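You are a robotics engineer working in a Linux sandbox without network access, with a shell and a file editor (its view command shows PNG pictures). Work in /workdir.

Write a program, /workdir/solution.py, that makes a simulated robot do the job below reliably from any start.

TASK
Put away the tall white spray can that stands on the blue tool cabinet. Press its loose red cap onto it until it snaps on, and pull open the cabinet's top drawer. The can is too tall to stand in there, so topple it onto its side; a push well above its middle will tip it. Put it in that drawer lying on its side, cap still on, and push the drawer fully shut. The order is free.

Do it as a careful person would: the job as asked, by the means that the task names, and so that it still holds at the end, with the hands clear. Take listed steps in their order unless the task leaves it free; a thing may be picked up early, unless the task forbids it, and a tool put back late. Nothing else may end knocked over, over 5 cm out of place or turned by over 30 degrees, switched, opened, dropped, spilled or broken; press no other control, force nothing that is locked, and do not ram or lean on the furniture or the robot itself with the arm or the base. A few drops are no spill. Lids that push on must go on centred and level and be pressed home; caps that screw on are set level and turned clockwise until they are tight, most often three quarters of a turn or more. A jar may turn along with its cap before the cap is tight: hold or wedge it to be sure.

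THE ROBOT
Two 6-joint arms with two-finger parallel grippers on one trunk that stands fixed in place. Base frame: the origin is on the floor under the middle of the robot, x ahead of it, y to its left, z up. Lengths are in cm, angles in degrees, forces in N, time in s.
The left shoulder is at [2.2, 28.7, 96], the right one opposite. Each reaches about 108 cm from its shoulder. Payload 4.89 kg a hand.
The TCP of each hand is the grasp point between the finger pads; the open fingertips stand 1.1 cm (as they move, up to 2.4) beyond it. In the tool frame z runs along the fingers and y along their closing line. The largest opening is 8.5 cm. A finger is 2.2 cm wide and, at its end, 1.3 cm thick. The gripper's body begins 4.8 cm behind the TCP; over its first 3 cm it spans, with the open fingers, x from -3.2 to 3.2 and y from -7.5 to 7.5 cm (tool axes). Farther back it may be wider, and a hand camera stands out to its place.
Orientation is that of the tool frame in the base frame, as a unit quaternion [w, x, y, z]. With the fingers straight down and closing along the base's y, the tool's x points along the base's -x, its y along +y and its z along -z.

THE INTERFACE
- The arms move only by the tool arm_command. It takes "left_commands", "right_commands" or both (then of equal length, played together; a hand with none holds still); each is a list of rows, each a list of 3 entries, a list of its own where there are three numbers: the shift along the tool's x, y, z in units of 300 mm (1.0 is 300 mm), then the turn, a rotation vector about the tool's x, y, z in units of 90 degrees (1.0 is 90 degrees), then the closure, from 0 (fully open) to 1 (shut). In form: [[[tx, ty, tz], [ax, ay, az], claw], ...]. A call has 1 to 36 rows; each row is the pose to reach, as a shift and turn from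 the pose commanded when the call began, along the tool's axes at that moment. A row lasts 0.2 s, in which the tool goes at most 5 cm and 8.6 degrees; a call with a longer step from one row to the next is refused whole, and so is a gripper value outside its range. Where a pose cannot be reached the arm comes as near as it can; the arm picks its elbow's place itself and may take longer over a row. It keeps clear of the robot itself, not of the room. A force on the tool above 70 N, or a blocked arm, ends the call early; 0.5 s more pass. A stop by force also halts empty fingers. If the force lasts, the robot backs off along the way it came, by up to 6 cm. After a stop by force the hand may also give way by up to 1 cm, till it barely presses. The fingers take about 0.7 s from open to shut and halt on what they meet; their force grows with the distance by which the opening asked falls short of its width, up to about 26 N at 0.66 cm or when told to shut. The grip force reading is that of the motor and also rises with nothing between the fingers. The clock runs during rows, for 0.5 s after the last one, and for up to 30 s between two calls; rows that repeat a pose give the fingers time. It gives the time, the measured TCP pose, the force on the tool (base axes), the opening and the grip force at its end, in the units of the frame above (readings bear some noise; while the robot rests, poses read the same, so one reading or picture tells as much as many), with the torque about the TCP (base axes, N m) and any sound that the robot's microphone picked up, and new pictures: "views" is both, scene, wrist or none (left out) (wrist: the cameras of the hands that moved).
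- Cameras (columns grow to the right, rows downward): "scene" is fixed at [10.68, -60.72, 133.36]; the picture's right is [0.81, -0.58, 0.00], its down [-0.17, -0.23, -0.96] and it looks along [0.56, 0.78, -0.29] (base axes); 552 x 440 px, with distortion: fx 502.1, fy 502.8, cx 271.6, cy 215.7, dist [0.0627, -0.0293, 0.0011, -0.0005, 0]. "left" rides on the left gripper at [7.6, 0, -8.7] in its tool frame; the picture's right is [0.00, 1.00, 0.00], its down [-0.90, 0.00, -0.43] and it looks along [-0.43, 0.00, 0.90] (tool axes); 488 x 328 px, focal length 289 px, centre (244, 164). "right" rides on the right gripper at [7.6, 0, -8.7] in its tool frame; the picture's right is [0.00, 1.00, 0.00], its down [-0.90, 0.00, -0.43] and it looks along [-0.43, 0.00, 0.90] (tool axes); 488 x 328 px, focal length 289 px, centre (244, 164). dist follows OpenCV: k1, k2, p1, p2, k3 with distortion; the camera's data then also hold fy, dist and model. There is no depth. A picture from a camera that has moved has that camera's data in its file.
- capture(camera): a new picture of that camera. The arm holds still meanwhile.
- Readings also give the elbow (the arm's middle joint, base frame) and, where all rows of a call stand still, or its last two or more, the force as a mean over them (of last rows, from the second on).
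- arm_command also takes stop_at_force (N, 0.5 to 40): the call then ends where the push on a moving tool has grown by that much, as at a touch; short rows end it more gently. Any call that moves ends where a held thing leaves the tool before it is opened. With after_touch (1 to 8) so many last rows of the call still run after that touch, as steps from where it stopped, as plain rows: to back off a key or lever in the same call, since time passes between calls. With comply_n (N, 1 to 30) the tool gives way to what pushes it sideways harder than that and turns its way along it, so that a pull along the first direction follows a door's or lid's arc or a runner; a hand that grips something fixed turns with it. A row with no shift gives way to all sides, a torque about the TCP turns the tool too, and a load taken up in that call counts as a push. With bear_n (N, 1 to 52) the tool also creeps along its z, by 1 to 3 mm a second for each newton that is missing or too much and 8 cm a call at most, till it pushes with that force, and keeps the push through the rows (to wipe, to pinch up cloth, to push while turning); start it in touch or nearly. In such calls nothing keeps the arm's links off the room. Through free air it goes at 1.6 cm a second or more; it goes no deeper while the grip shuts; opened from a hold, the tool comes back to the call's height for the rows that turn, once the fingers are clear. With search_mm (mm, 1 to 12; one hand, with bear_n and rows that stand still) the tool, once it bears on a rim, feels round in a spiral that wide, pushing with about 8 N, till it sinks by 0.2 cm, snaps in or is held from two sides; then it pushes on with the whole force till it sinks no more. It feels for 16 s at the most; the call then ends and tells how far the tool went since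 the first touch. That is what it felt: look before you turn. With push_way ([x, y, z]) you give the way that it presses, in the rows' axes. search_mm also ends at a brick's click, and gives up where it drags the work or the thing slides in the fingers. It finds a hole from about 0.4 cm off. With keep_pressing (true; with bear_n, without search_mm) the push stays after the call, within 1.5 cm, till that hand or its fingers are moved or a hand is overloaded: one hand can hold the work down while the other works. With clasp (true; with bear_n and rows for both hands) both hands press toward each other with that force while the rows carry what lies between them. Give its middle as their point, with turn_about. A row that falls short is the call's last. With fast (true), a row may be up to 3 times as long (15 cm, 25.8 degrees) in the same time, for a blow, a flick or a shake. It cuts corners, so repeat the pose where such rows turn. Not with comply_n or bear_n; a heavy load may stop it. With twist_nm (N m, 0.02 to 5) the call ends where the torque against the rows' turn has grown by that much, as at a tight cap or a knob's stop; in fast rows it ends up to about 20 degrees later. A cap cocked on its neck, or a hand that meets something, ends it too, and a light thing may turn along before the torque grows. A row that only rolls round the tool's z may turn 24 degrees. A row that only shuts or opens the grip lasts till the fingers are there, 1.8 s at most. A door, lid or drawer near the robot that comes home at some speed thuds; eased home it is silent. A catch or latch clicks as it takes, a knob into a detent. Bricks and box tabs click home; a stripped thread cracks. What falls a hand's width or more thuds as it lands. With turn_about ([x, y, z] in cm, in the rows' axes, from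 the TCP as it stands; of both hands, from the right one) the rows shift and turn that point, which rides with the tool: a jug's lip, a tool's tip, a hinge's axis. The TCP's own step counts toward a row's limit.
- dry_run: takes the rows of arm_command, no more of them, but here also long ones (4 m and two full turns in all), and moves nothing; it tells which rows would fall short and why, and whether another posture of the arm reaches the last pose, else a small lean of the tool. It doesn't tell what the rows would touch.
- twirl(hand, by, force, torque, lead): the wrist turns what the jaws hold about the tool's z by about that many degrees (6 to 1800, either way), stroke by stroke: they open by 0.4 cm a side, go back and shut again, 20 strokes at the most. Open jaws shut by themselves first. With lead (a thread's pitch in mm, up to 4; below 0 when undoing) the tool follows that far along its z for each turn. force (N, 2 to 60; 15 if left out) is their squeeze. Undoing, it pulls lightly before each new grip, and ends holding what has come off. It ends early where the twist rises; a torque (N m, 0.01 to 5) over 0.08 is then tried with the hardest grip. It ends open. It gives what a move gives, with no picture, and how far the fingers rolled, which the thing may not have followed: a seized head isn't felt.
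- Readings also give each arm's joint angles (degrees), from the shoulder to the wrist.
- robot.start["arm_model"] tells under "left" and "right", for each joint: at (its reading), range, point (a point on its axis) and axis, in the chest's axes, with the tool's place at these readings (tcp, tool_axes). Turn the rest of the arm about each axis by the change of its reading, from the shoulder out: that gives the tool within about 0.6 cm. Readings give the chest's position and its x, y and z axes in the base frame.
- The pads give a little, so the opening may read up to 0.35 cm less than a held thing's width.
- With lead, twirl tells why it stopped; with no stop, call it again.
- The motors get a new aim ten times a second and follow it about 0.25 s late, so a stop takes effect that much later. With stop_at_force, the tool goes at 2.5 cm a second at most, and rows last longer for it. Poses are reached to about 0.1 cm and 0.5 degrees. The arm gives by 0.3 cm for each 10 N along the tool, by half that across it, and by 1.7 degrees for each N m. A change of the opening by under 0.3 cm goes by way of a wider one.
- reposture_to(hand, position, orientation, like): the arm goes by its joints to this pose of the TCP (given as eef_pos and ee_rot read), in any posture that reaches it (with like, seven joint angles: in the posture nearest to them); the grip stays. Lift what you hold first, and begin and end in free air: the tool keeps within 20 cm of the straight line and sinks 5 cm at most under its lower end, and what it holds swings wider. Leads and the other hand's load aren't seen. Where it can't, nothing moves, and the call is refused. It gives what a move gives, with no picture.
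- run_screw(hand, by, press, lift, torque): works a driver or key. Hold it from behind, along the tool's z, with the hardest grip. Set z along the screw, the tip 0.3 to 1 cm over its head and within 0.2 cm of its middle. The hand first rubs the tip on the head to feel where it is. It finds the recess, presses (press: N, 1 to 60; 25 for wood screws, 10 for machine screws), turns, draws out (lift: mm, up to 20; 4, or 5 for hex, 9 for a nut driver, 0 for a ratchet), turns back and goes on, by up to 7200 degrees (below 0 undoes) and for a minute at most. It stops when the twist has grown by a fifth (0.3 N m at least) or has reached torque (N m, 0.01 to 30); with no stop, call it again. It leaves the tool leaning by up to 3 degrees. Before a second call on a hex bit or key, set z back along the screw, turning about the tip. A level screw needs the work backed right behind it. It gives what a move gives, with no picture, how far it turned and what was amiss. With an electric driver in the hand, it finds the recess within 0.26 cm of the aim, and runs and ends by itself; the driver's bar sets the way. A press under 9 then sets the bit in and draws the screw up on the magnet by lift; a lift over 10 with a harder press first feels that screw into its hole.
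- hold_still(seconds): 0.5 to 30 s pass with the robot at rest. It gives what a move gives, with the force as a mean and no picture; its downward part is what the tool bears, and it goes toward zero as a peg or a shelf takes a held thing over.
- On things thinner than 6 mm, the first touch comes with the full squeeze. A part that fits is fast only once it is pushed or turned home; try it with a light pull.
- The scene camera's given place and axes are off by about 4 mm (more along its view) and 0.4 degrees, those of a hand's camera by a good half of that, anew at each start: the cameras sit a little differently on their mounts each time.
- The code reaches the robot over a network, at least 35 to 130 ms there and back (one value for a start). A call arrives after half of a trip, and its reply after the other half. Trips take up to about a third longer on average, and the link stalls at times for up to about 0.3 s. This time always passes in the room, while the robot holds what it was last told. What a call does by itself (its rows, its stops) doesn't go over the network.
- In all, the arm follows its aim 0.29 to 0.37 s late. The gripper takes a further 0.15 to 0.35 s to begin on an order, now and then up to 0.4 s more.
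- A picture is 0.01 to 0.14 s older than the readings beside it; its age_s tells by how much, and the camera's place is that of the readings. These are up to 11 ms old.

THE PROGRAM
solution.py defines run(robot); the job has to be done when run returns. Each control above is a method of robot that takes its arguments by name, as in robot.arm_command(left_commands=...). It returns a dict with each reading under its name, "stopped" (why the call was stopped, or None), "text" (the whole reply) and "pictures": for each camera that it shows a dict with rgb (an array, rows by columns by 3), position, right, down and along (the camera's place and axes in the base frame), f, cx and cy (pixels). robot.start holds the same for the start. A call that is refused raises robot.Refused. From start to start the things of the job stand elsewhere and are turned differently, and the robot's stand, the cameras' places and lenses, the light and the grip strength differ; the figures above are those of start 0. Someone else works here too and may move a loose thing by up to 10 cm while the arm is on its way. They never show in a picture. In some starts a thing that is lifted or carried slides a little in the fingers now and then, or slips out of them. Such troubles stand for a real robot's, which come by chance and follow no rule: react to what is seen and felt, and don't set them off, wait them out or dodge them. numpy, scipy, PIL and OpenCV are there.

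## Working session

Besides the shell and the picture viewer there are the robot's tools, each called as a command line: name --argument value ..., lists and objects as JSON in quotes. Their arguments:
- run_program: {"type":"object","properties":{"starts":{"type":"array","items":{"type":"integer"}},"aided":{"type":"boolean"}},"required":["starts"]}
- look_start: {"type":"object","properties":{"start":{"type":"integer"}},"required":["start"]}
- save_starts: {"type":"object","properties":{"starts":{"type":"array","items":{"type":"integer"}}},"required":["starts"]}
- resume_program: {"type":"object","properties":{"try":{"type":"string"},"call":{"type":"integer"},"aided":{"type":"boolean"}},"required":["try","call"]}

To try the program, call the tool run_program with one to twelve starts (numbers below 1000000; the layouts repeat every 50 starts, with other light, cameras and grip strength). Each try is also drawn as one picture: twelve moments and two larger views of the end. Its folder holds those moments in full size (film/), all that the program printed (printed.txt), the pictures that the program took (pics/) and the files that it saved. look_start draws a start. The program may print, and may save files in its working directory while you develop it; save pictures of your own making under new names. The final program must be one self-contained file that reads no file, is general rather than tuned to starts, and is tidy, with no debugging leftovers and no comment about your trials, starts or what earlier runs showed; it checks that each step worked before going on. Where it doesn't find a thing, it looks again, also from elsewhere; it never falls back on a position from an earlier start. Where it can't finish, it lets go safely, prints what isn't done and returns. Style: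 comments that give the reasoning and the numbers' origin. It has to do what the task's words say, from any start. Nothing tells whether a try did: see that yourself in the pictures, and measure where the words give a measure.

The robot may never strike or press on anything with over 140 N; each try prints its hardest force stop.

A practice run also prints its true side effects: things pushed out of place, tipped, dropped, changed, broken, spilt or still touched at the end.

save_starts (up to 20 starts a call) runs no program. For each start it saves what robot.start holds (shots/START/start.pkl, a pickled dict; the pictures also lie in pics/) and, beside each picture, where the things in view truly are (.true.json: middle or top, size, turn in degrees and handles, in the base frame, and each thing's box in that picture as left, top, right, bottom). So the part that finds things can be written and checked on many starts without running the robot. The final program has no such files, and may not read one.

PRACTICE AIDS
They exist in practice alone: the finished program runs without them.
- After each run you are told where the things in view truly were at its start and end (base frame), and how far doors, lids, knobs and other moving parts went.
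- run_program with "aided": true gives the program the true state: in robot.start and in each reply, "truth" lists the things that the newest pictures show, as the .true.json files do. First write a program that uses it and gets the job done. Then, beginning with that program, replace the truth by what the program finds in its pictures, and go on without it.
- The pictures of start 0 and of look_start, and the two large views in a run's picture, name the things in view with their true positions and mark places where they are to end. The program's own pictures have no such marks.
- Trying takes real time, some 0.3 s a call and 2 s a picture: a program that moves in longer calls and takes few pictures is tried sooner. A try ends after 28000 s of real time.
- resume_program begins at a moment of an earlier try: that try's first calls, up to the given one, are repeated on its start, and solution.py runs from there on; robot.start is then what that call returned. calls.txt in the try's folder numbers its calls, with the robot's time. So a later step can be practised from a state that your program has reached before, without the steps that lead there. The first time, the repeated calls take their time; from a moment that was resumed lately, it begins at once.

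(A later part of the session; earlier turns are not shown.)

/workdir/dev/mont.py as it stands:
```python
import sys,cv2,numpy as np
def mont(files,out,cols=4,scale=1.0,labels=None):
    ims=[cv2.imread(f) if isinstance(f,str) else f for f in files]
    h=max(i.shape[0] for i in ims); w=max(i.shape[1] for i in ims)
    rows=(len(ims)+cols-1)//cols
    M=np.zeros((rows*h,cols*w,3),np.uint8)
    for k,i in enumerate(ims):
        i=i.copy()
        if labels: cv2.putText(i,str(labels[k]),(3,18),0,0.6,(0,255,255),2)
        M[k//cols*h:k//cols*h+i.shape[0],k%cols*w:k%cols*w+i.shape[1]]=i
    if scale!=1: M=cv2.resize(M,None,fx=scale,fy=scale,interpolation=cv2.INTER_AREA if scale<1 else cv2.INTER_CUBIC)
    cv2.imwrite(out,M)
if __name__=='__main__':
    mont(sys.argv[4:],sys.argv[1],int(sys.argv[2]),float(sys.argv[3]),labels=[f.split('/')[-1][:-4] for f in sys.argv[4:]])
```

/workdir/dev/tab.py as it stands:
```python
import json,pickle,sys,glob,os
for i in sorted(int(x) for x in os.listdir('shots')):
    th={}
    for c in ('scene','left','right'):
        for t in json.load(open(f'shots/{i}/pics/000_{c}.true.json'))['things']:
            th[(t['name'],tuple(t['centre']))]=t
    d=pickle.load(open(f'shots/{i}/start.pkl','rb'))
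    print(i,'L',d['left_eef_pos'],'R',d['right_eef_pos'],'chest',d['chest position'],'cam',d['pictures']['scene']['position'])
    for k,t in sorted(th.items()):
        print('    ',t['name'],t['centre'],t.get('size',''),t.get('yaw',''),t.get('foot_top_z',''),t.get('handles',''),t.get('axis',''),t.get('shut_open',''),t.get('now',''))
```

```bash
cd /workdir; python3 dev/tab.py | awk '/^20 /{f=1} f' | grep -v "4.0, 4.0"; python3 -c "
import sys; sys.path.insert(0,'dev')
from mont import mont
mont([f'shots/{i}/pics/000_scene.png' for i in range(20,40)],'dev/m1.png',5,0.7,list(range(20,40)))
mont([f'shots/{i}/pics/000_left.png' for i in range(20,40)],'dev/m2.png',5,0.7,list(range(20,40)))
"
```

```text
20 L [36.17, 13.97, 129.14] R [35.52, -15.64, 133.04] chest [0.01, -0.01, 96.01] cam [ 77.61  71.71 127.98]
     penetrating oil can [70.0, -12.6, 104.1] [6.6, 6.6, 16.2] -107.0 [96.0, 112.1]    
     top tool cabinet drawer [61.5, 7.0, 87.2]    [[45.2, 7.0, 91.2]] [-1.0, 0.0, 0.0] [0.0, 37.5] 0.0
21 L [43.68, 18.46, 123.25] R [36.88, -12.07, 129.53] chest [0.01, 0.01, 96.0] cam [ 23.51 -58.81 145.19]
     penetrating oil can [90.1, 3.1, 104.1] [6.6, 6.6, 16.2] -83.0 [96.0, 112.1]    
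     top tool cabinet drawer [86.5, 2.0, 87.2]    [[70.2, 2.0, 91.2]] [-1.0, 0.0, 0.0] [0.0, 37.5] 0.0
22 L [51.11, 31.86, 123.25] R [44.7, -15.94, 123.3] chest [-0.0, 0.01, 96.0] cam [ 38.65 -62.64 139.95]
     lid [73.4, -1.0, 98.3] [6.6, 6.6, 4.6] 90.0 [96.0, 100.5]    
     motor oil bottle [83.8, 28.0, 107.1] [11.7, 5.8, 22.3] -78.0 [96.0, 118.3]    
     penetrating oil can [72.8, 14.1, 104.1] [6.6, 6.6, 16.2] 153.0 [96.0, 112.1]    
     top tool cabinet drawer [71.5, 7.0, 87.2]    [[55.2, 7.0, 91.2]] [-1.0, 0.0, 0.0] [0.0, 37.5] 0.0
23 L [34.31, 18.12, 129.88] R [44.54, -16.4, 123.26] chest [-0.0, -0.01, 96.0] cam [  0.36  60.6  130.62]
     lid [75.6, -6.0, 98.3] [6.6, 6.6, 4.6] 90.0 [96.0, 100.5]    
     penetrating oil can [78.7, 10.6, 104.1] [6.6, 6.6, 16.2] -170.0 [96.0, 112.1]    
     top tool cabinet drawer [66.5, 2.0, 87.2]    [[50.2, 2.0, 91.2]] [-1.0, 0.0, 0.0] [0.0, 37.5] 0.0
24 L [50.45, 24.45, 123.26] R [36.91, -11.9, 129.81] chest [0.0, 0.0, 95.98] cam [ 14.01 -94.3  150.98]
     lid [65.0, -4.6, 98.3] [6.6, 6.6, 4.6] 90.0 [96.0, 100.5]    
     motor oil bottle [75.4, 24.4, 107.1] [11.7, 5.8, 22.3] -78.0 [96.0, 118.3]    
     penetrating oil can [87.9, 3.8, 104.1] [6.6, 6.6, 16.2] -140.0 [96.0, 112.1]    
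     top tool cabinet drawer [71.5, 7.0, 87.2]    [[55.2, 7.0, 91.2]] [-1.0, 0.0, 0.0] [0.0, 37.5] 0.0
25 L [36.92, 11.94, 131.32] R [41.2, -23.43, 127.78] chest [-0.01, -0.01, 96.01] cam [ 34.8  -81.72 127.97]
     lid [65.0, -12.0, 98.3] [6.6, 6.6, 4.6] 90.0 [96.0, 100.5]    
     penetrating oil can [83.2, -7.8, 104.1] [6.6, 6.6, 16.2] -100.0 [96.0, 112.1]    
     top tool cabinet drawer [71.5, 2.0, 87.2]    [[55.2, 2.0, 91.2]] [-1.0, 0.0, 0.0] [0.0, 37.5] 0.0
26 L [40.88, 24.03, 128.76] R [35.72, -15.13, 129.6] chest [0.01, 0.01, 96.01] cam [ 43.04 -71.03 129.07]
     lid [60.0, -12.9, 98.3] [6.6, 6.6, 4.6] 90.0 [96.0, 100.5]    
     motor oil bottle [70.4, 16.1, 107.1] [11.7, 5.8, 22.3] -78.0 [96.0, 118.3]    
     penetrating oil can [60.3, 10.6, 104.1] [6.6, 6.6, 16.2] 162.0 [96.0, 112.1]    
     top tool cabinet drawer [66.5, 2.0, 87.2]    [[50.2, 2.0, 91.2]] [-1.0, 0.0, 0.0] [0.0, 37.5] 0.0
27 L [36.58, 12.97, 126.98] R [45.18, -14.35, 123.23] chest [0.01, -0.01, 96.01] cam [ 10.35 -58.55 140.39]
     lid [68.5, -6.0, 98.3] [6.6, 6.6, 4.6] 90.0 [96.0, 100.5]    
     penetrating oil can [80.7, 3.9, 104.1] [6.6, 6.6, 16.2] -37.0 [96.0, 112.1]    
     steel parts dish [78.9, -18.0, 98.1] [15.0, 14.6, 4.2] -90.0 [96.0, 100.2]    
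     top tool cabinet drawer [71.5, 2.0, 87.2]    [[55.2, 2.0, 91.2]] [-1.0, 0.0, 0.0] [0.0, 37.5] 0.0
28 L [36.47, 13.26, 126.96] R [34.26, -18.17, 134.05] chest [-0.0, 0.01, 96.01] cam [   9.44 -105.55  156.66]
     penetrating oil can [85.6, 0.1, 104.1] [6.6, 6.6, 16.2] 143.0 [96.0, 112.1]    
     top tool cabinet drawer [61.5, 2.0, 87.2]    [[45.2, 2.0, 91.2]] [-1.0, 0.0, 0.0] [0.0, 37.5] 0.0
29 L [37.61, 9.54, 129.03] R [34.09, -18.58, 133.29] chest [0.01, 0.0, 96.01] cam [ -6.59 -57.86 124.67]
     lid [60.0, -13.9, 98.3] [6.6, 6.6, 4.6] 90.0 [96.0, 100.5]    
     motor oil bottle [70.4, 15.1, 107.1] [11.7, 5.8, 22.3] -78.0 [96.0, 118.3]    
     penetrating oil can [82.5, -8.7, 104.1] [6.6, 6.6, 16.2] 73.0 [96.0, 112.1]    
     top tool cabinet drawer [66.5, 2.0, 87.2]    [[50.2, 2.0, 91.2]] [-1.0, 0.0, 0.0] [0.0, 37.5] 0.0
30 L [43.8, 18.18, 123.26] R [35.47, -15.76, 127.99] chest [0.0, -0.0, 96.0] cam [ 45.11 -71.97 139.91]
     lid [60.0, -9.4, 98.3] [6.6, 6.6, 4.6] 90.0 [96.0, 100.5]    
     motor oil bottle [70.4, 19.6, 107.1] [11.7, 5.8, 22.3] -78.0 [96.0, 118.3]    
     penetrating oil can [72.0, 6.6, 104.1] [6.6, 6.6, 16.2] -131.0 [96.0, 112.1]    
     top tool cabinet drawer [66.5, 2.0, 87.2]    [[50.2, 2.0, 91.2]] [-1.0, 0.0, 0.0] [0.0, 37.5] 0.0
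31 L [44.56, 16.28, 123.25] R [44.36, -16.83, 123.27] chest [-0.01, 0.01, 95.99] cam [  4.21 -61.95 136.38]
     lid [64.2, -11.0, 98.3] [6.6, 6.6, 4.6] 90.0 [96.0, 100.5]    
     motor oil bottle [74.6, 18.0, 107.1] [11.7, 5.8, 22.3] -78.0 [96.0, 118.3]    
     penetrating oil can [53.3, 6.2, 104.1] [6.6, 6.6, 16.2] 103.0 [96.0, 112.1]    
     steel parts dish [74.6, -23.0, 98.1] [15.0, 14.6, 4.2] -90.0 [96.0, 100.2]    
     top tool cabinet drawer [61.5, -3.0, 87.2]    [[45.2, -3.0, 91.2]] [-1.0, 0.0, 0.0] [0.0, 37.5] 0.0
32 L [33.73, 19.21, 129.62] R [36.48, -13.23, 130.3] chest [0.0, -0.02, 95.99] cam [  2.25  56.35 133.39]
     lid [65.0, -7.9, 98.3] [6.6, 6.6, 4.6] 90.0 [96.0, 100.5]    
     penetrating oil can [72.8, 0.8, 104.1] [6.6, 6.6, 16.2] 4.0 [96.0, 112.1]    
     top tool cabinet drawer [71.5, 7.0, 87.2]    [[55.2, 7.0, 91.2]] [-1.0, 0.0, 0.0] [0.0, 37.5] 0.0
33 L [42.14, 21.77, 126.34] R [36.24, -13.87, 130.23] chest [-0.0, -0.0, 96.0] cam [ 82.36 -67.71 129.51]
     penetrating oil can [63.1, 11.8, 104.1] [6.6, 6.6, 16.2] -39.0 [96.0, 112.1]    
     top tool cabinet drawer [66.5, -3.0, 87.2]    [[50.2, -3.0, 91.2]] [-1.0, 0.0, 0.0] [0.0, 37.5] 0.0
34 L [37.61, 9.52, 129.87] R [33.95, -18.81, 130.65] chest [-0.01, -0.0, 96.01] cam [ -8.12 -55.91 124.28]
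     lid [60.0, -13.8, 98.3] [6.6, 6.6, 4.6] 90.0 [96.0, 100.5]    
     motor oil bottle [70.4, 15.2, 107.1] [11.7, 5.8, 22.3] -78.0 [96.0, 118.3]    
     penetrating oil can [72.4, -10.1, 104.1] [6.6, 6.6, 16.2] -32.0 [96.0, 112.1]    
     top tool cabinet drawer [66.5, 2.0, 87.2]    [[50.2, 2.0, 91.2]] [-1.0, 0.0, 0.0] [0.0, 37.5] 0.0
35 L [37.96, 28.45, 134.73] R [38.25, -6.47, 123.27] chest [-0.0, -0.0, 96.01] cam [  4.57 -93.04 129.68]
     lid [65.0, -7.8, 98.3] [6.6, 6.6, 4.6] 90.0 [96.0, 100.5]    
     penetrating oil can [64.5, 20.3, 104.1] [6.6, 6.6, 16.2] -132.0 [96.0, 112.1]    
     top tool cabinet drawer [71.5, 7.0, 87.2]    [[55.2, 7.0, 91.2]] [-1.0, 0.0, 0.0] [0.0, 37.5] 0.0
36 L [35.59, 15.44, 133.55] R [44.04, -17.53, 123.25] chest [-0.01, 0.0, 96.01] cam [  6.43  65.31 129.38]
     lid [55.0, -8.7, 98.3] [6.6, 6.6, 4.6] 90.0 [96.0, 100.5]    
     motor oil bottle [65.4, 20.3, 107.1] [11.7, 5.8, 22.3] -78.0 [96.0, 118.3]    
     penetrating oil can [66.3, -5.1, 104.1] [6.6, 6.6, 16.2] -169.0 [96.0, 112.1]    
     steel parts dish [65.4, -20.7, 98.1] [15.0, 14.6, 4.2] -90.0 [96.0, 100.2]    
     top tool cabinet drawer [61.5, 7.0, 87.2]    [[45.2, 7.0, 91.2]] [-1.0, 0.0, 0.0] [0.0, 37.5] 0.0
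37 L [48.52, 28.06, 123.26] R [37.01, -11.7, 131.21] chest [-0.0, -0.01, 95.99] cam [  0.71  71.76 127.24]
     lid [61.8, -1.0, 98.3] [6.6, 6.6, 4.6] 90.0 [96.0, 100.5]    
     motor oil bottle [72.2, 28.0, 107.1] [11.7, 5.8, 22.3] -78.0 [96.0, 118.3]    
     penetrating oil can [68.1, 14.8, 104.1] [6.6, 6.6, 16.2] 166.0 [96.0, 112.1]    
     top tool cabinet drawer [61.5, 7.0, 87.2]    [[45.2, 7.0, 91.2]] [-1.0, 0.0, 0.0] [0.0, 37.5] 0.0
38 L [37.32, 10.56, 130.22] R [32.61, -21.07, 131.04] chest [0.0, 0.01, 95.99] cam [  -7.96 -100.69  149.83]
     penetrating oil can [81.6, -4.2, 104.1] [6.6, 6.6, 16.2] -133.0 [96.0, 112.1]    
     top tool cabinet drawer [61.5, -3.0, 87.2]    [[45.2, -3.0, 91.2]] [-1.0, 0.0, 0.0] [0.0, 37.5] 0.0
39 L [43.25, 19.46, 123.24] R [36.2, -13.94, 125.96] chest [0.01, 0.01, 95.99] cam [-15.75 -86.31 145.01]
     lid [67.0, -6.0, 98.3] [6.6, 6.6, 4.6] 90.0 [96.0, 100.5]    
     motor oil bottle [77.4, 23.0, 107.1] [11.7, 5.8, 22.3] -78.0 [96.0, 118.3]    
     penetrating oil can [63.7, 11.4, 104.1] [6.6, 6.6, 16.2] -20.0 [96.0, 112.1]    
     top tool cabinet drawer [61.5, 2.0, 87.2]    [[45.2, 2.0, 91.2]] [-1.0, 0.0, 0.0] [0.0, 37.5] 0.0
```

View /workdir/dev/m1.png

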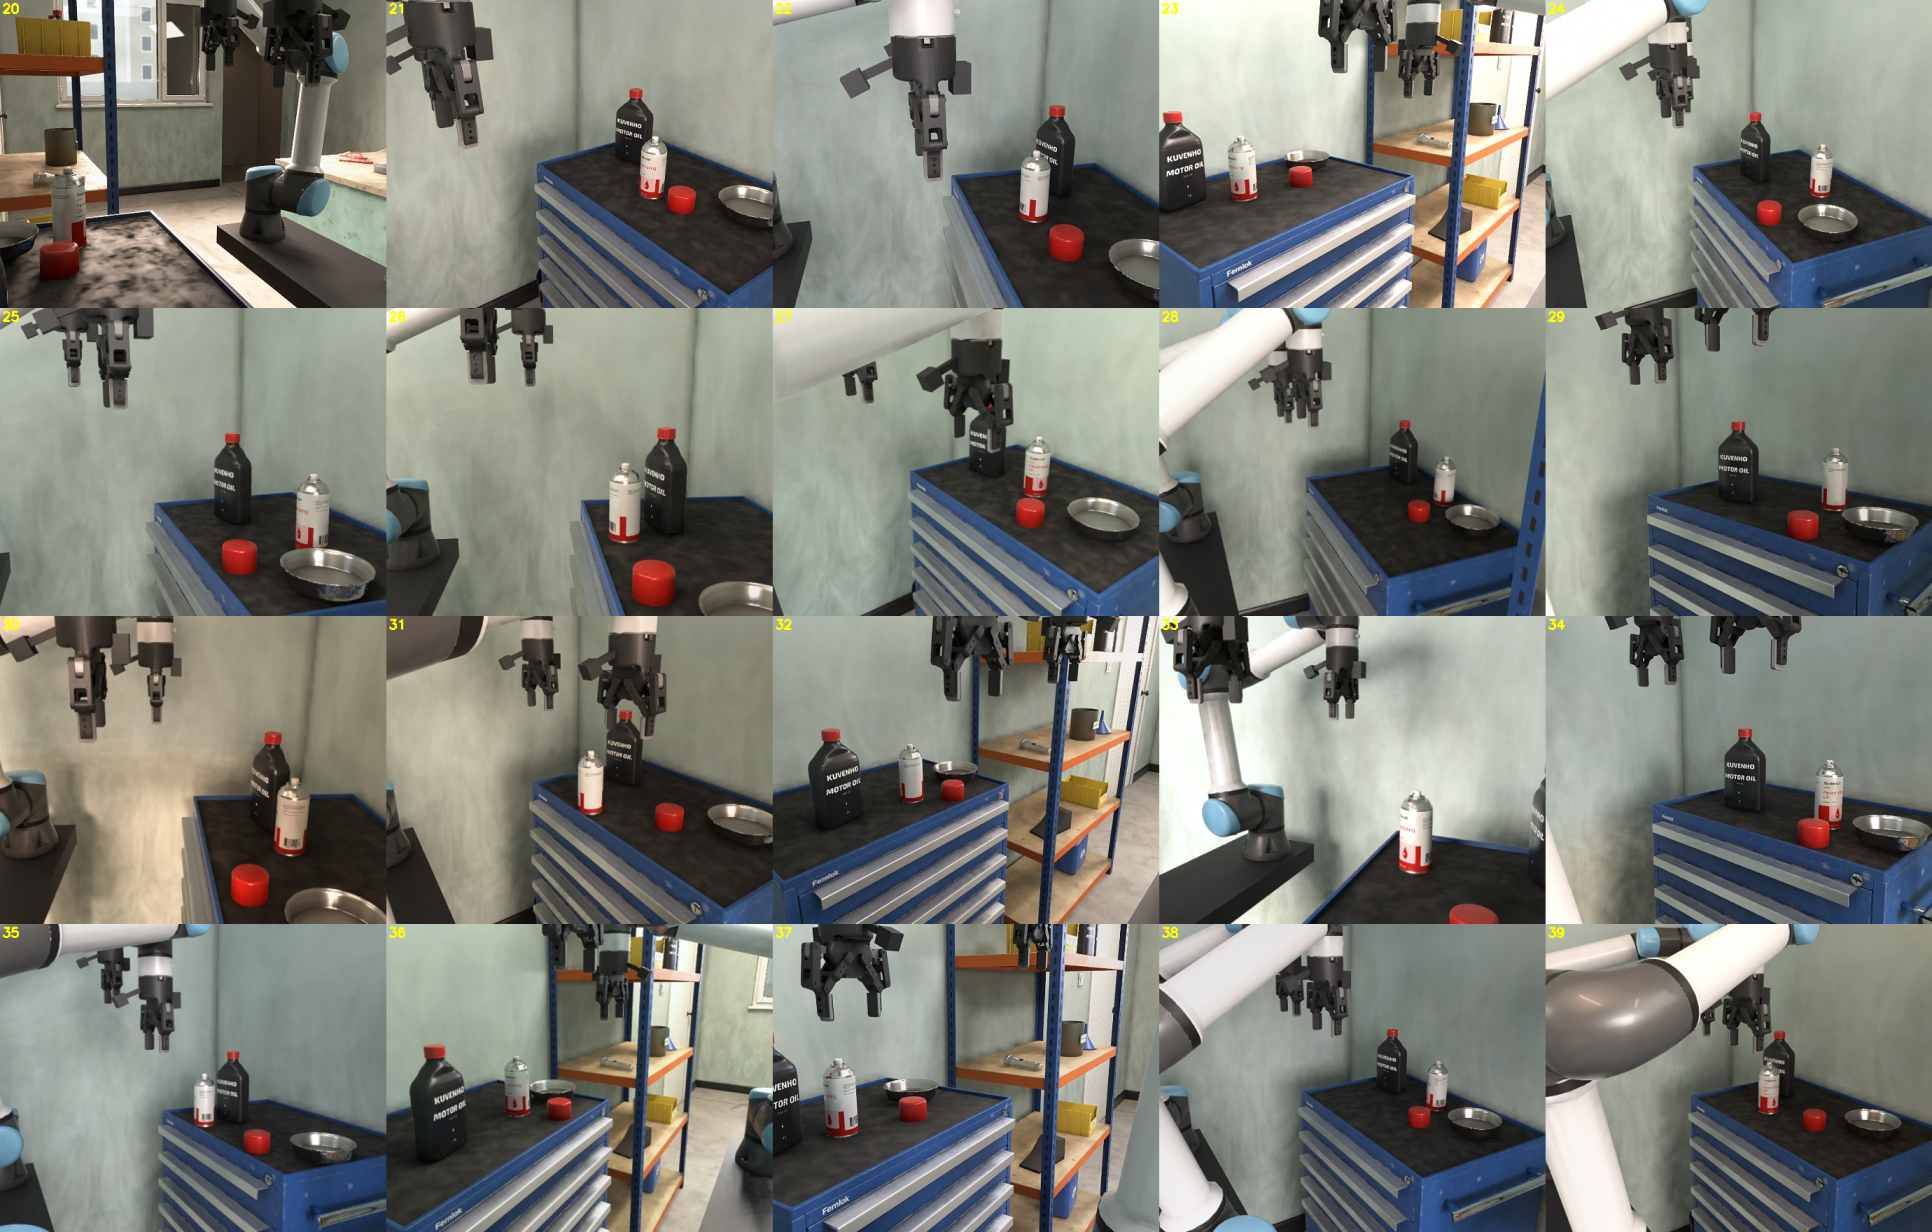

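View /workdir/dev/m2.png

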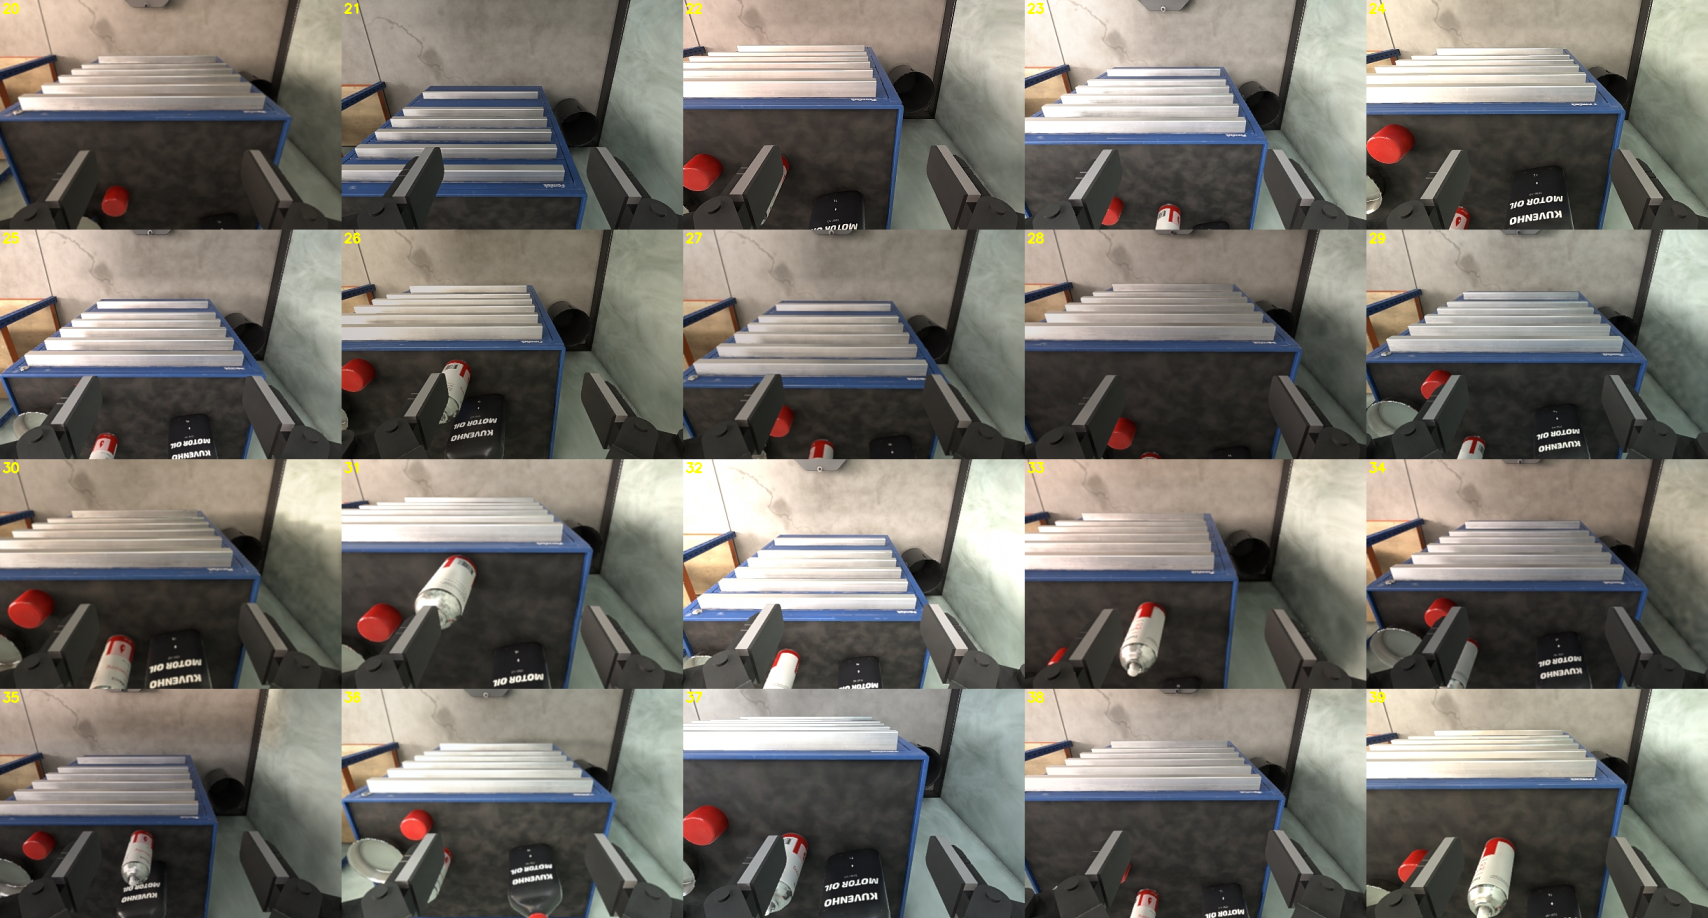

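```bash
cd /workdir; cat > dev/base.py <<'E'
import math, time
import numpy as np, cv2
from scipy.spatial.transform import Rotation as Rot

def tool_axes(yaw, tilt=0.0):
    return (Rot.from_euler('ZY',[yaw,-tilt],degrees=True).as_matrix()@np.diag([-1.,1,-1]))

class Bot:
    def __init__(s, robot):
        s.r=robot; s.last=robot.start
        s.cmd={h:s.pose(h) for h in ('left','right')}
        s.claw={h:max(0,1-s.last[h+'_opening']/8.5) for h in ('left','right')}
    def pose(s,h):
        w,x,y,z=s.last[h+'_ee_rot']
        return np.array(s.last[h+'_eef_pos'],float),Rot.from_quat([x,y,z,w]).as_matrix()
    def rows(s,h,pts,step,turn):
        p,R=s.cmd[h]; out=[]
        for q,Q in pts:
            q=np.array(q,float); Q=R if Q is None else Q
            rv=Rot.from_matrix(R.T@Q).as_rotvec()
            n=max(1,math.ceil(max(np.linalg.norm(q-p)/step,np.degrees(np.linalg.norm(rv))/turn)))
            for i in range(1,n+1): out.append((p+(q-p)*i/n,R@Rot.from_rotvec(rv*i/n).as_matrix()))
            p,R=q,Q
        return out
    def go(s,h,pts,claw=None,step=4.0,turn=8.0,hold=0,views='none',tag='',**kw):
        if claw is not None: s.claw[h]=claw
        rows=s.rows(h,pts,step,turn); rows+= [rows[-1]]*hold
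        while rows:
            part,rows=rows[:36],rows[36:]
            p,R=s.cmd[h]
            cm=[[ (R.T@(q-p)/30).tolist(), (Rot.from_matrix(R.T@Q).as_rotvec(degrees=True)/90).tolist(), s.claw[h]] for q,Q in part]
            s.last=s.r.arm_command(**{h+'_commands':cm},views=views if not rows else 'none',**kw)
            s.cmd[h]=part[-1]
            if s.last['stopped'] or kw: s.cmd[h]=s.pose(h)
            if s.last['stopped']: break
        L=s.last
        print(tag,h,'t',L['t'],'pos',L[h+'_eef_pos'],'err',np.round(s.pose(h)[0]-part[-1][0],2),'F',L[h+'_contact_force'],'T',L[h+'_ft_torque'],'open',L[h+'_opening'],L[h+'_finger_force'],'q',L[h+'_joint angles'],'STOP' if L['stopped'] else '',L['stopped'] or '')
        extra=[l for l in L['text'].split('\n') if not l.startswith(('t:','left_','right_','chest','pictures'))]
        if extra: print('   TEXT',extra)
        return L
    def grip(s,h,claw,n=1,**kw):
        return s.go(h,[s.cmd[h]],claw=claw,hold=n-1,**kw)
E
cat > dev/e1.py <<'E'
def run(robot):
    b=Bot(robot)
    print(robot.start.keys())
    b.go('right',[((45,-15,135),tool_axes(0,10))],views='wrist')
    b.go('left',[((45,17,135),tool_axes(0,10))],views='wrist')
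    print(b.last.keys(), b.last['pictures'].keys())
    b.go('left',[((40,35,135),tool_axes(0,0))])
    # close view of the cap
    b.go('right',[((60,-6.5,112),tool_axes(0,0))],views='wrist')
    b.go('right',[((70,-3,118),tool_axes(25,25))],views='wrist')
    b.go('right',[((45,-10,112),tool_axes(0,0))],views='wrist')
    b.go('right',[((45,-10,95),tool_axes(0,40))],views='wrist')
    b.go('right',[((45,-10,85),tool_axes(0,65))],views='wrist')
    b.go('right',[((45,-10,105),tool_axes(0,30))])
    b.go('right',[((48,-40,105),tool_axes(45,30))],views='wrist')
    b.go('right',[((53,-42,92),tool_axes(80,55))],views='both')
    b.go('right',[((45,-35,120),tool_axes(0,0))])
E
cat dev/base.py dev/e1.py > solution.py
```

```text
(no output)
```

run_program --starts '[0]' --aided true

```text
start 0: the program ran to its end; ended at 24 s after 12 calls; force stops 0; side effects: none; picture: runs/004_start0/film.png
truly, at the start (base frame, cm): penetrating oil can middle [83.2, 3.4, 104.1], turned 61.0 degrees; top tool cabinet drawer middle [71.5, -3.0, 87.2], slid to 0.0 (shut 0.0, open 37.5); lid middle [75.4, 22.5, 117.5], turned -78.0 degrees; motor oil bottle middle [75.4, 22.5, 107.1], turned -78.0 degrees; lid middle [65.0, -6.5, 98.3], turned 90.0 degrees
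truly, at the end (base frame, cm): penetrating oil can middle [83.2, 3.4, 104.1], turned 61.0 degrees; top tool cabinet drawer middle [71.5, -3.0, 87.2], slid to 0.0 (shut 0.0, open 37.5); lid middle [65.0, -6.5, 98.3], turned 90.0 degrees; lid middle [75.4, 22.5, 117.5], turned -78.0 degrees; steel parts dish middle [75.4, -18.5, 98.1], turned -90.0 degrees
truly, parts that move: top tool cabinet drawer slides from 0 (shut) to 375 (open) mm: 0 at the start, 0 to 0 on the way, 0 at the end; second tool cabinet drawer slides from 0 (shut) to 375 (open) mm: 0 at the start, 0 to 0 on the way, 0 at the end; third tool cabinet drawer slides from 0 (shut) to 375 (open) mm: 0 at the start, 0 to 0 on the way, 0 at the end; fourth tool cabinet drawer slides from 0 (shut) to 375 (open) mm: 0 at the start, 0 to 0 on the way, 0 at the end
'chest axes', 'truth', 'pictures']) dict_keys(['left'])
 left t 4.5 pos [40.14, 35.09, 135.02] err [0.14 0.09 0.02] F [0.9, 0.2, 0.6] T [0.04, -0.03, 0.01] open 8.52 0.0 q [-11.5, -14.2, 0.0, 70.1, 56.0, 89.6, -11.7]  
   TEXT ["left joints allow a turn about the tool's z of: [160.0, -180.0]"]
 right t 6.8 pos [59.99, -6.48, 112.13] err [-0.01  0.02  0.13] F [0.7, 0.0, 0.0] T [0.04, -0.02, -0.03] open 8.55 0.1 q [21.4, 19.3, 0.0, 70.3, 89.6, 90.1, 21.5]  
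   TEXT ["right joints allow a turn about the tool's z of: [150.0, -190.0]"]
 right t 8.6 pos [70.06, -3.09, 118.16] err [ 0.06 -0.09  0.16] F [-0.9, 0.4, 0.9] T [0.01, 0.0, -0.01] open 8.55 0.1 q [20.3, 20.9, 0.0, 68.7, 114.4, 88.1, -4.2]  
   TEXT ["right joints allow a turn about the tool's z of: [180.0, -170.0]"]
 right t 10.9 pos [45.04, -10.14, 112.04] err [ 0.04 -0.14  0.04] F [-0.1, -0.6, 0.0] T [-0.01, 0.02, -0.02] open 8.55 0.2 q [23.8, -0.8, 0.0, 94.1, 93.4, 89.9, 23.8]  
   TEXT ["right joints allow a turn about the tool's z of: [150.0, -190.0]"]
 right t 12.8 pos [44.88, -9.96, 95.17] err [-0.12  0.04  0.17] F [0.4, -0.3, -0.3] T [-0.03, -0.01, 0.0] open 8.55 0.1 q [34.1, 5.6, 0.0, 134.9, 175.1, 111.0, 27.6]  
   TEXT ["right joints allow a turn about the tool's z of: [140.0, -200.0]"]
 right t 14.4 pos [45.01, -9.94, 85.05] err [0.01 0.06 0.05] F [0.5, -0.1, -0.1] T [0.03, -0.02, -0.02] open 8.55 0.1 q [40.3, 45.1, 0.0, 137.2, 240.7, 125.8, 19.7]  
   TEXT ["right joints allow a turn about the tool's z of: [150.0, -190.0]"]
 right t 16.2 pos [44.99, -9.93, 104.84] err [-0.01  0.07 -0.16] F [-0.4, 0.6, 0.0] T [0.01, 0.01, 0.04] open 8.55 0.0 q [31.3, -6.4, 0.0, 121.9, 141.8, 104.9, 27.8]  
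   TEXT ["right joints allow a turn about the tool's z of: [140.0, -200.0]"]
 right t 18.6 pos [48.23, -40.2, 105.13] err [ 0.23 -0.2   0.13] F [-1.0, 0.0, -1.3] T [-0.02, -0.04, 0.0] open 8.55 0.1 q [-34.3, -22.3, 0.0, 127.5, 111.3, 60.6, -77.5]  
   TEXT ["right joints allow a turn about the tool's z of: [250.0, -90.0]"]
 right t 20.6 pos [53.0, -42.04, 91.95] err [ 0.   -0.04 -0.05] F [-0.4, -0.6, -0.3] T [0.02, -0.04, -0.05] open 8.55 0.1 q [-40.6, 11.4, 0.0, 120.1, 95.3, 44.9, -136.0]  
   TEXT ["right joints allow a turn about the tool's z of: [310.0, -40.0]"]
 right t 23.7 pos [44.86, -35.15, 119.87] err [-0.14 -0.15 -0.13] F [0.5, 0.9, -0.2] T [-0.02, -0.02, 0.0] open 8.55 0.0 q [-9.6, -15.8, 0.0, 95.3, 80.0, 90.4, -9.7]  
   TEXT ["right joints allow a turn about the tool's z of: [180.0, -160.0]"]
```

```bash
cd /workdir; ls runs/004_start0 runs/004_start0/pics; head -c 1500 runs/004_start0/printed.txt; cat runs/004_start0/calls.txt | cut -c1-200; python3 dev/mont.py dev/m1.png 3 1.3 $(ls runs/004_start0/pics/*.png | tail -n +4)
```

```text
runs/004_start0:
calls.txt
film
film.png
pics
printed.txt
solution.py

runs/004_start0/pics:
000_left.json
000_left.png
000_right.json
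000_right.png
000_scene.json
000_scene.png
001_right.json
001_right.png
002_left.json
002_left.png
004_right.json
004_right.png
006_right.json
006_right.png
007_right.json
007_right.png
008_right.json
008_right.png
010_right.json
010_right.png
012_right.json
012_right.png
014_right.json
014_right.png
014_scene.json
014_scene.png
dict_keys(['stopped', 'text', 't', 'left_eef_pos', 'left_ee_rot', 'left_contact_force', 'left_ft_torque', 'left_opening', 'left_finger_force', 'left_joint angles', 'left_elbow', 'right_eef_pos', 'right_ee_rot', 'right_contact_force', 'right_ft_torque', 'right_opening', 'right_finger_force', 'right_joint angles', 'right_elbow', 'chest position', 'chest axes', 'truth', 'pictures', 'arm_model'])
 right t 1.4 pos [44.93, -15.03, 135.16] err [-0.07 -0.03  0.16] F [0.7, 0.2, -0.6] T [-0.02, -0.01, -0.01] open 8.55 0.1 q [20.1, -3.0, 0.0, 64.1, 70.3, 93.5, 19.8]  
   TEXT ["right joints allow a turn about the tool's z of: [150.0, -190.0]"]
 left t 2.7 pos [44.92, 16.92, 135.02] err [-0.08 -0.08  0.02] F [-0.1, -1.0, 0.6] T [0.01, 0.01, 0.0] open 8.52 0.1 q [17.6, -4.7, 0.0, 65.9, 70.6, 93.0, 17.4]  
   TEXT ["left joints allow a turn about the tool's z of: [190.0, -150.0]"]
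dict_keys(['stopped', 'text', 't', 'left_eef_pos', 'left_ee_rot', 'left_contact_force', 'left_ft_torque', 'left_opening', 'left_finger_force', 'left_joint angles', 'left_elbow', 'right_eef_pos', 'right_ee_rot', 'right_contact_force', 'right_ft_torque', 'right_opening', 'right_finger_force', 'right_joint angles', 'right_elbow', "left joints allow a turn about the tool's z of", 'chest position', 'chest axes', 'truth', 'pictures']) dict_keys(['left'])
 left t 4.5 pos [40.14, 35.09, 135.02] err [0.14 0.09 0.02] F [0.9, 0.2, 0.6] T [0.04, -0.03, 0.01] open 8.52 0.0 q [-11.5, -14.2, 0.0, 70.1, 56.0, 89.6, -11.7]  
   T1 1.4 s arm_command
2 2.7 s arm_command
3 4.5 s arm_command
4 6.8 s arm_command
5 8.6 s arm_command
6 10.9 s arm_command
7 12.8 s arm_command
8 14.4 s arm_command
9 16.2 s arm_command
10 18.6 s arm_command
11 20.6 s arm_command
12 23.7 s arm_command
```

View /workdir/dev/m1.png

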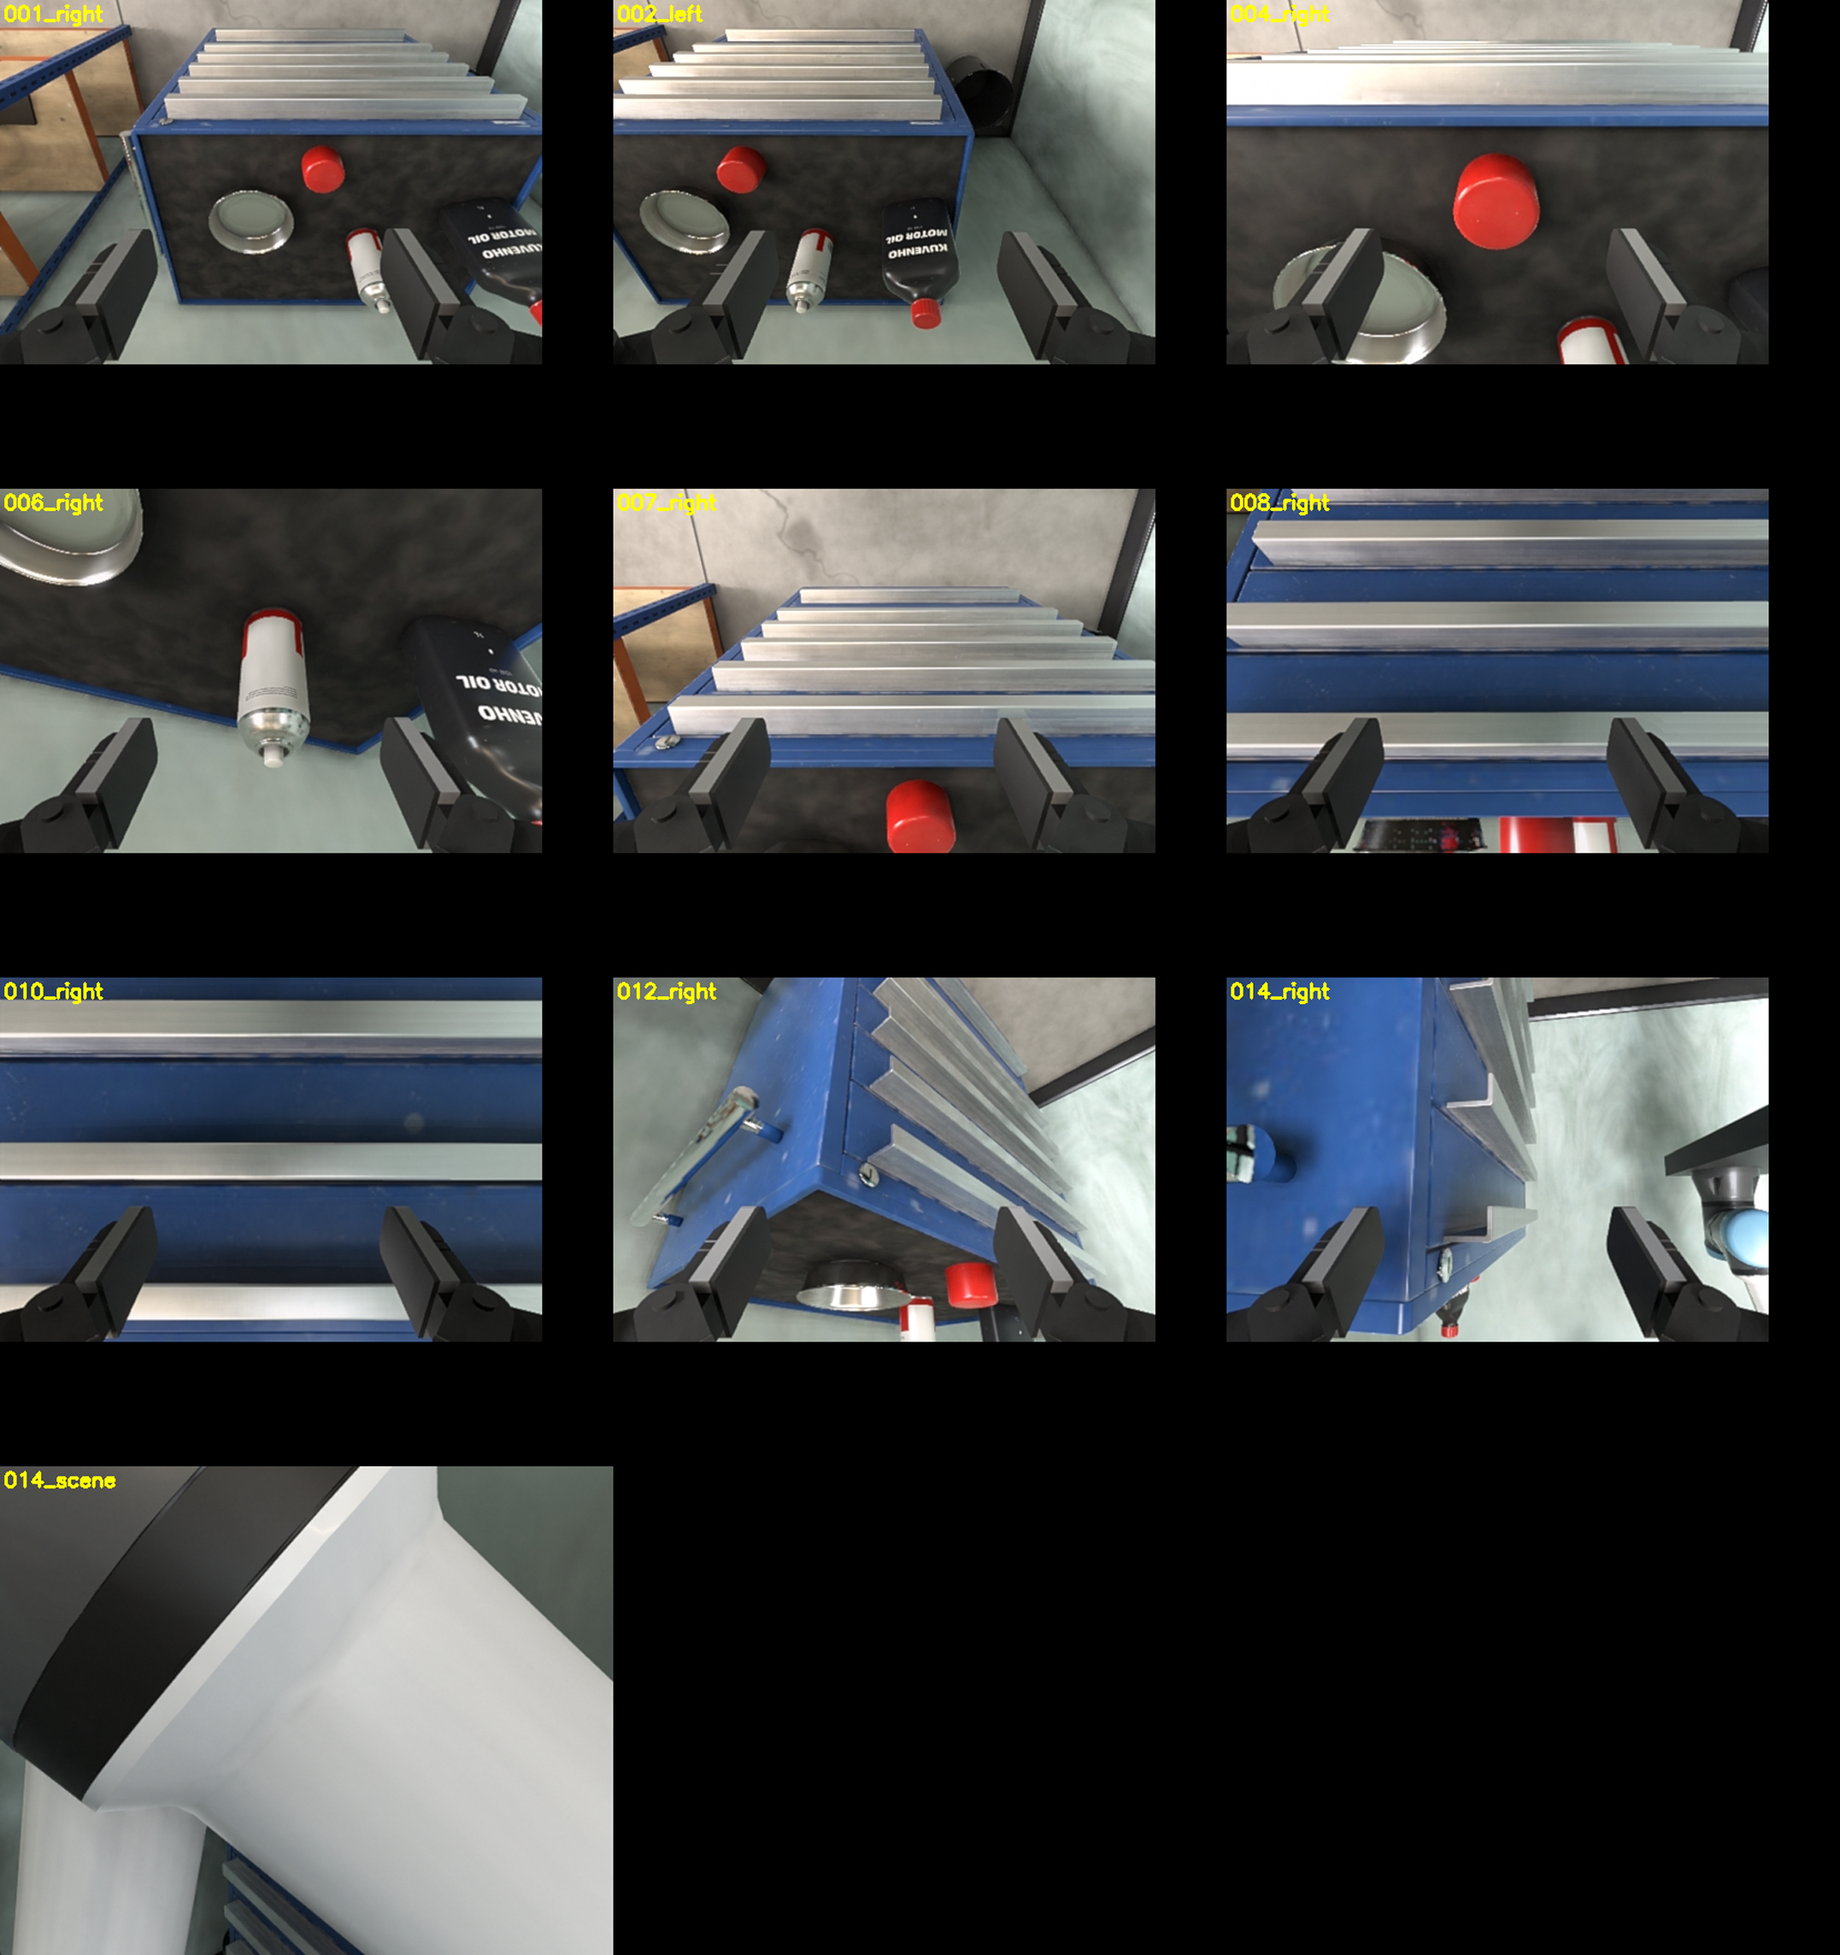

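```bash
cd /workdir; cat > dev/cam.py <<'E'
import json,cv2,numpy as np
def load(path):
    d=json.load(open(path+'.json'))
    for k in ('position','right','down','along'): d[k]=np.array(d[k],float)
    d['rgb']=cv2.imread(path+'.png')[:,:,::-1].copy()
    return d
def ray(c,u,v):
    d=c['right']*(u-c['cx'])/c['f']+c['down']*(v-c['cy'])/c['f']+c['along']; return d/np.linalg.norm(d)
def onplane(c,u,v,ax,val):
    d=ray(c,u,v); return c['position']+d*(val-c['position'][ax])/d[ax]
def tri(*obs):
    A=np.zeros((3,3));b=np.zeros(3)
    for c,u,v in obs:
        d=ray(c,u,v);M=np.eye(3)-np.outer(d,d);A+=M;b+=M@c['position']
    return np.linalg.solve(A,b)
def crop(c,x0,y0,x1,y1,s,grid=10):
    im=cv2.resize(c['rgb'][y0:y1,x0:x1,::-1],None,fx=s,fy=s,interpolation=cv2.INTER_CUBIC)
    for x in range((x0//grid+1)*grid,x1,grid):
        X=int((x-x0+.5)*s); cv2.line(im,(X,0),(X,8),(0,255,255),1)
        if x%(2*grid)==0: cv2.putText(im,str(x),(X-12,20),0,.4,(0,255,255),1)
    for y in range((y0//grid+1)*grid,y1,grid):
        Y=int((y-y0+.5)*s); cv2.line(im,(0,Y),(8,Y),(0,255,255),1)
        if y%(2*grid)==0: cv2.putText(im,str(y),(10,Y+4),0,.4,(0,255,255),1)
    return im
E
python3 -c "
import sys; sys.path.insert(0,'dev')
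from cam import *; from mont import mont
P='runs/004_start0/pics/'
a=load(P+'014_right');b=load(P+'012_right');c=load(P+'006_right')
mont([crop(a,150,60,290,330,3),crop(b,170,40,310,230,4),crop(c,190,90,300,260,5)],'dev/m1.png',3)
print(a['position'],b['position'],c['position'])
"
```

```text
[ 51.   -53.34  90.7 ] [ 40.48 -47.9  108.88] [ 60.49  -7.52 122.89]
```

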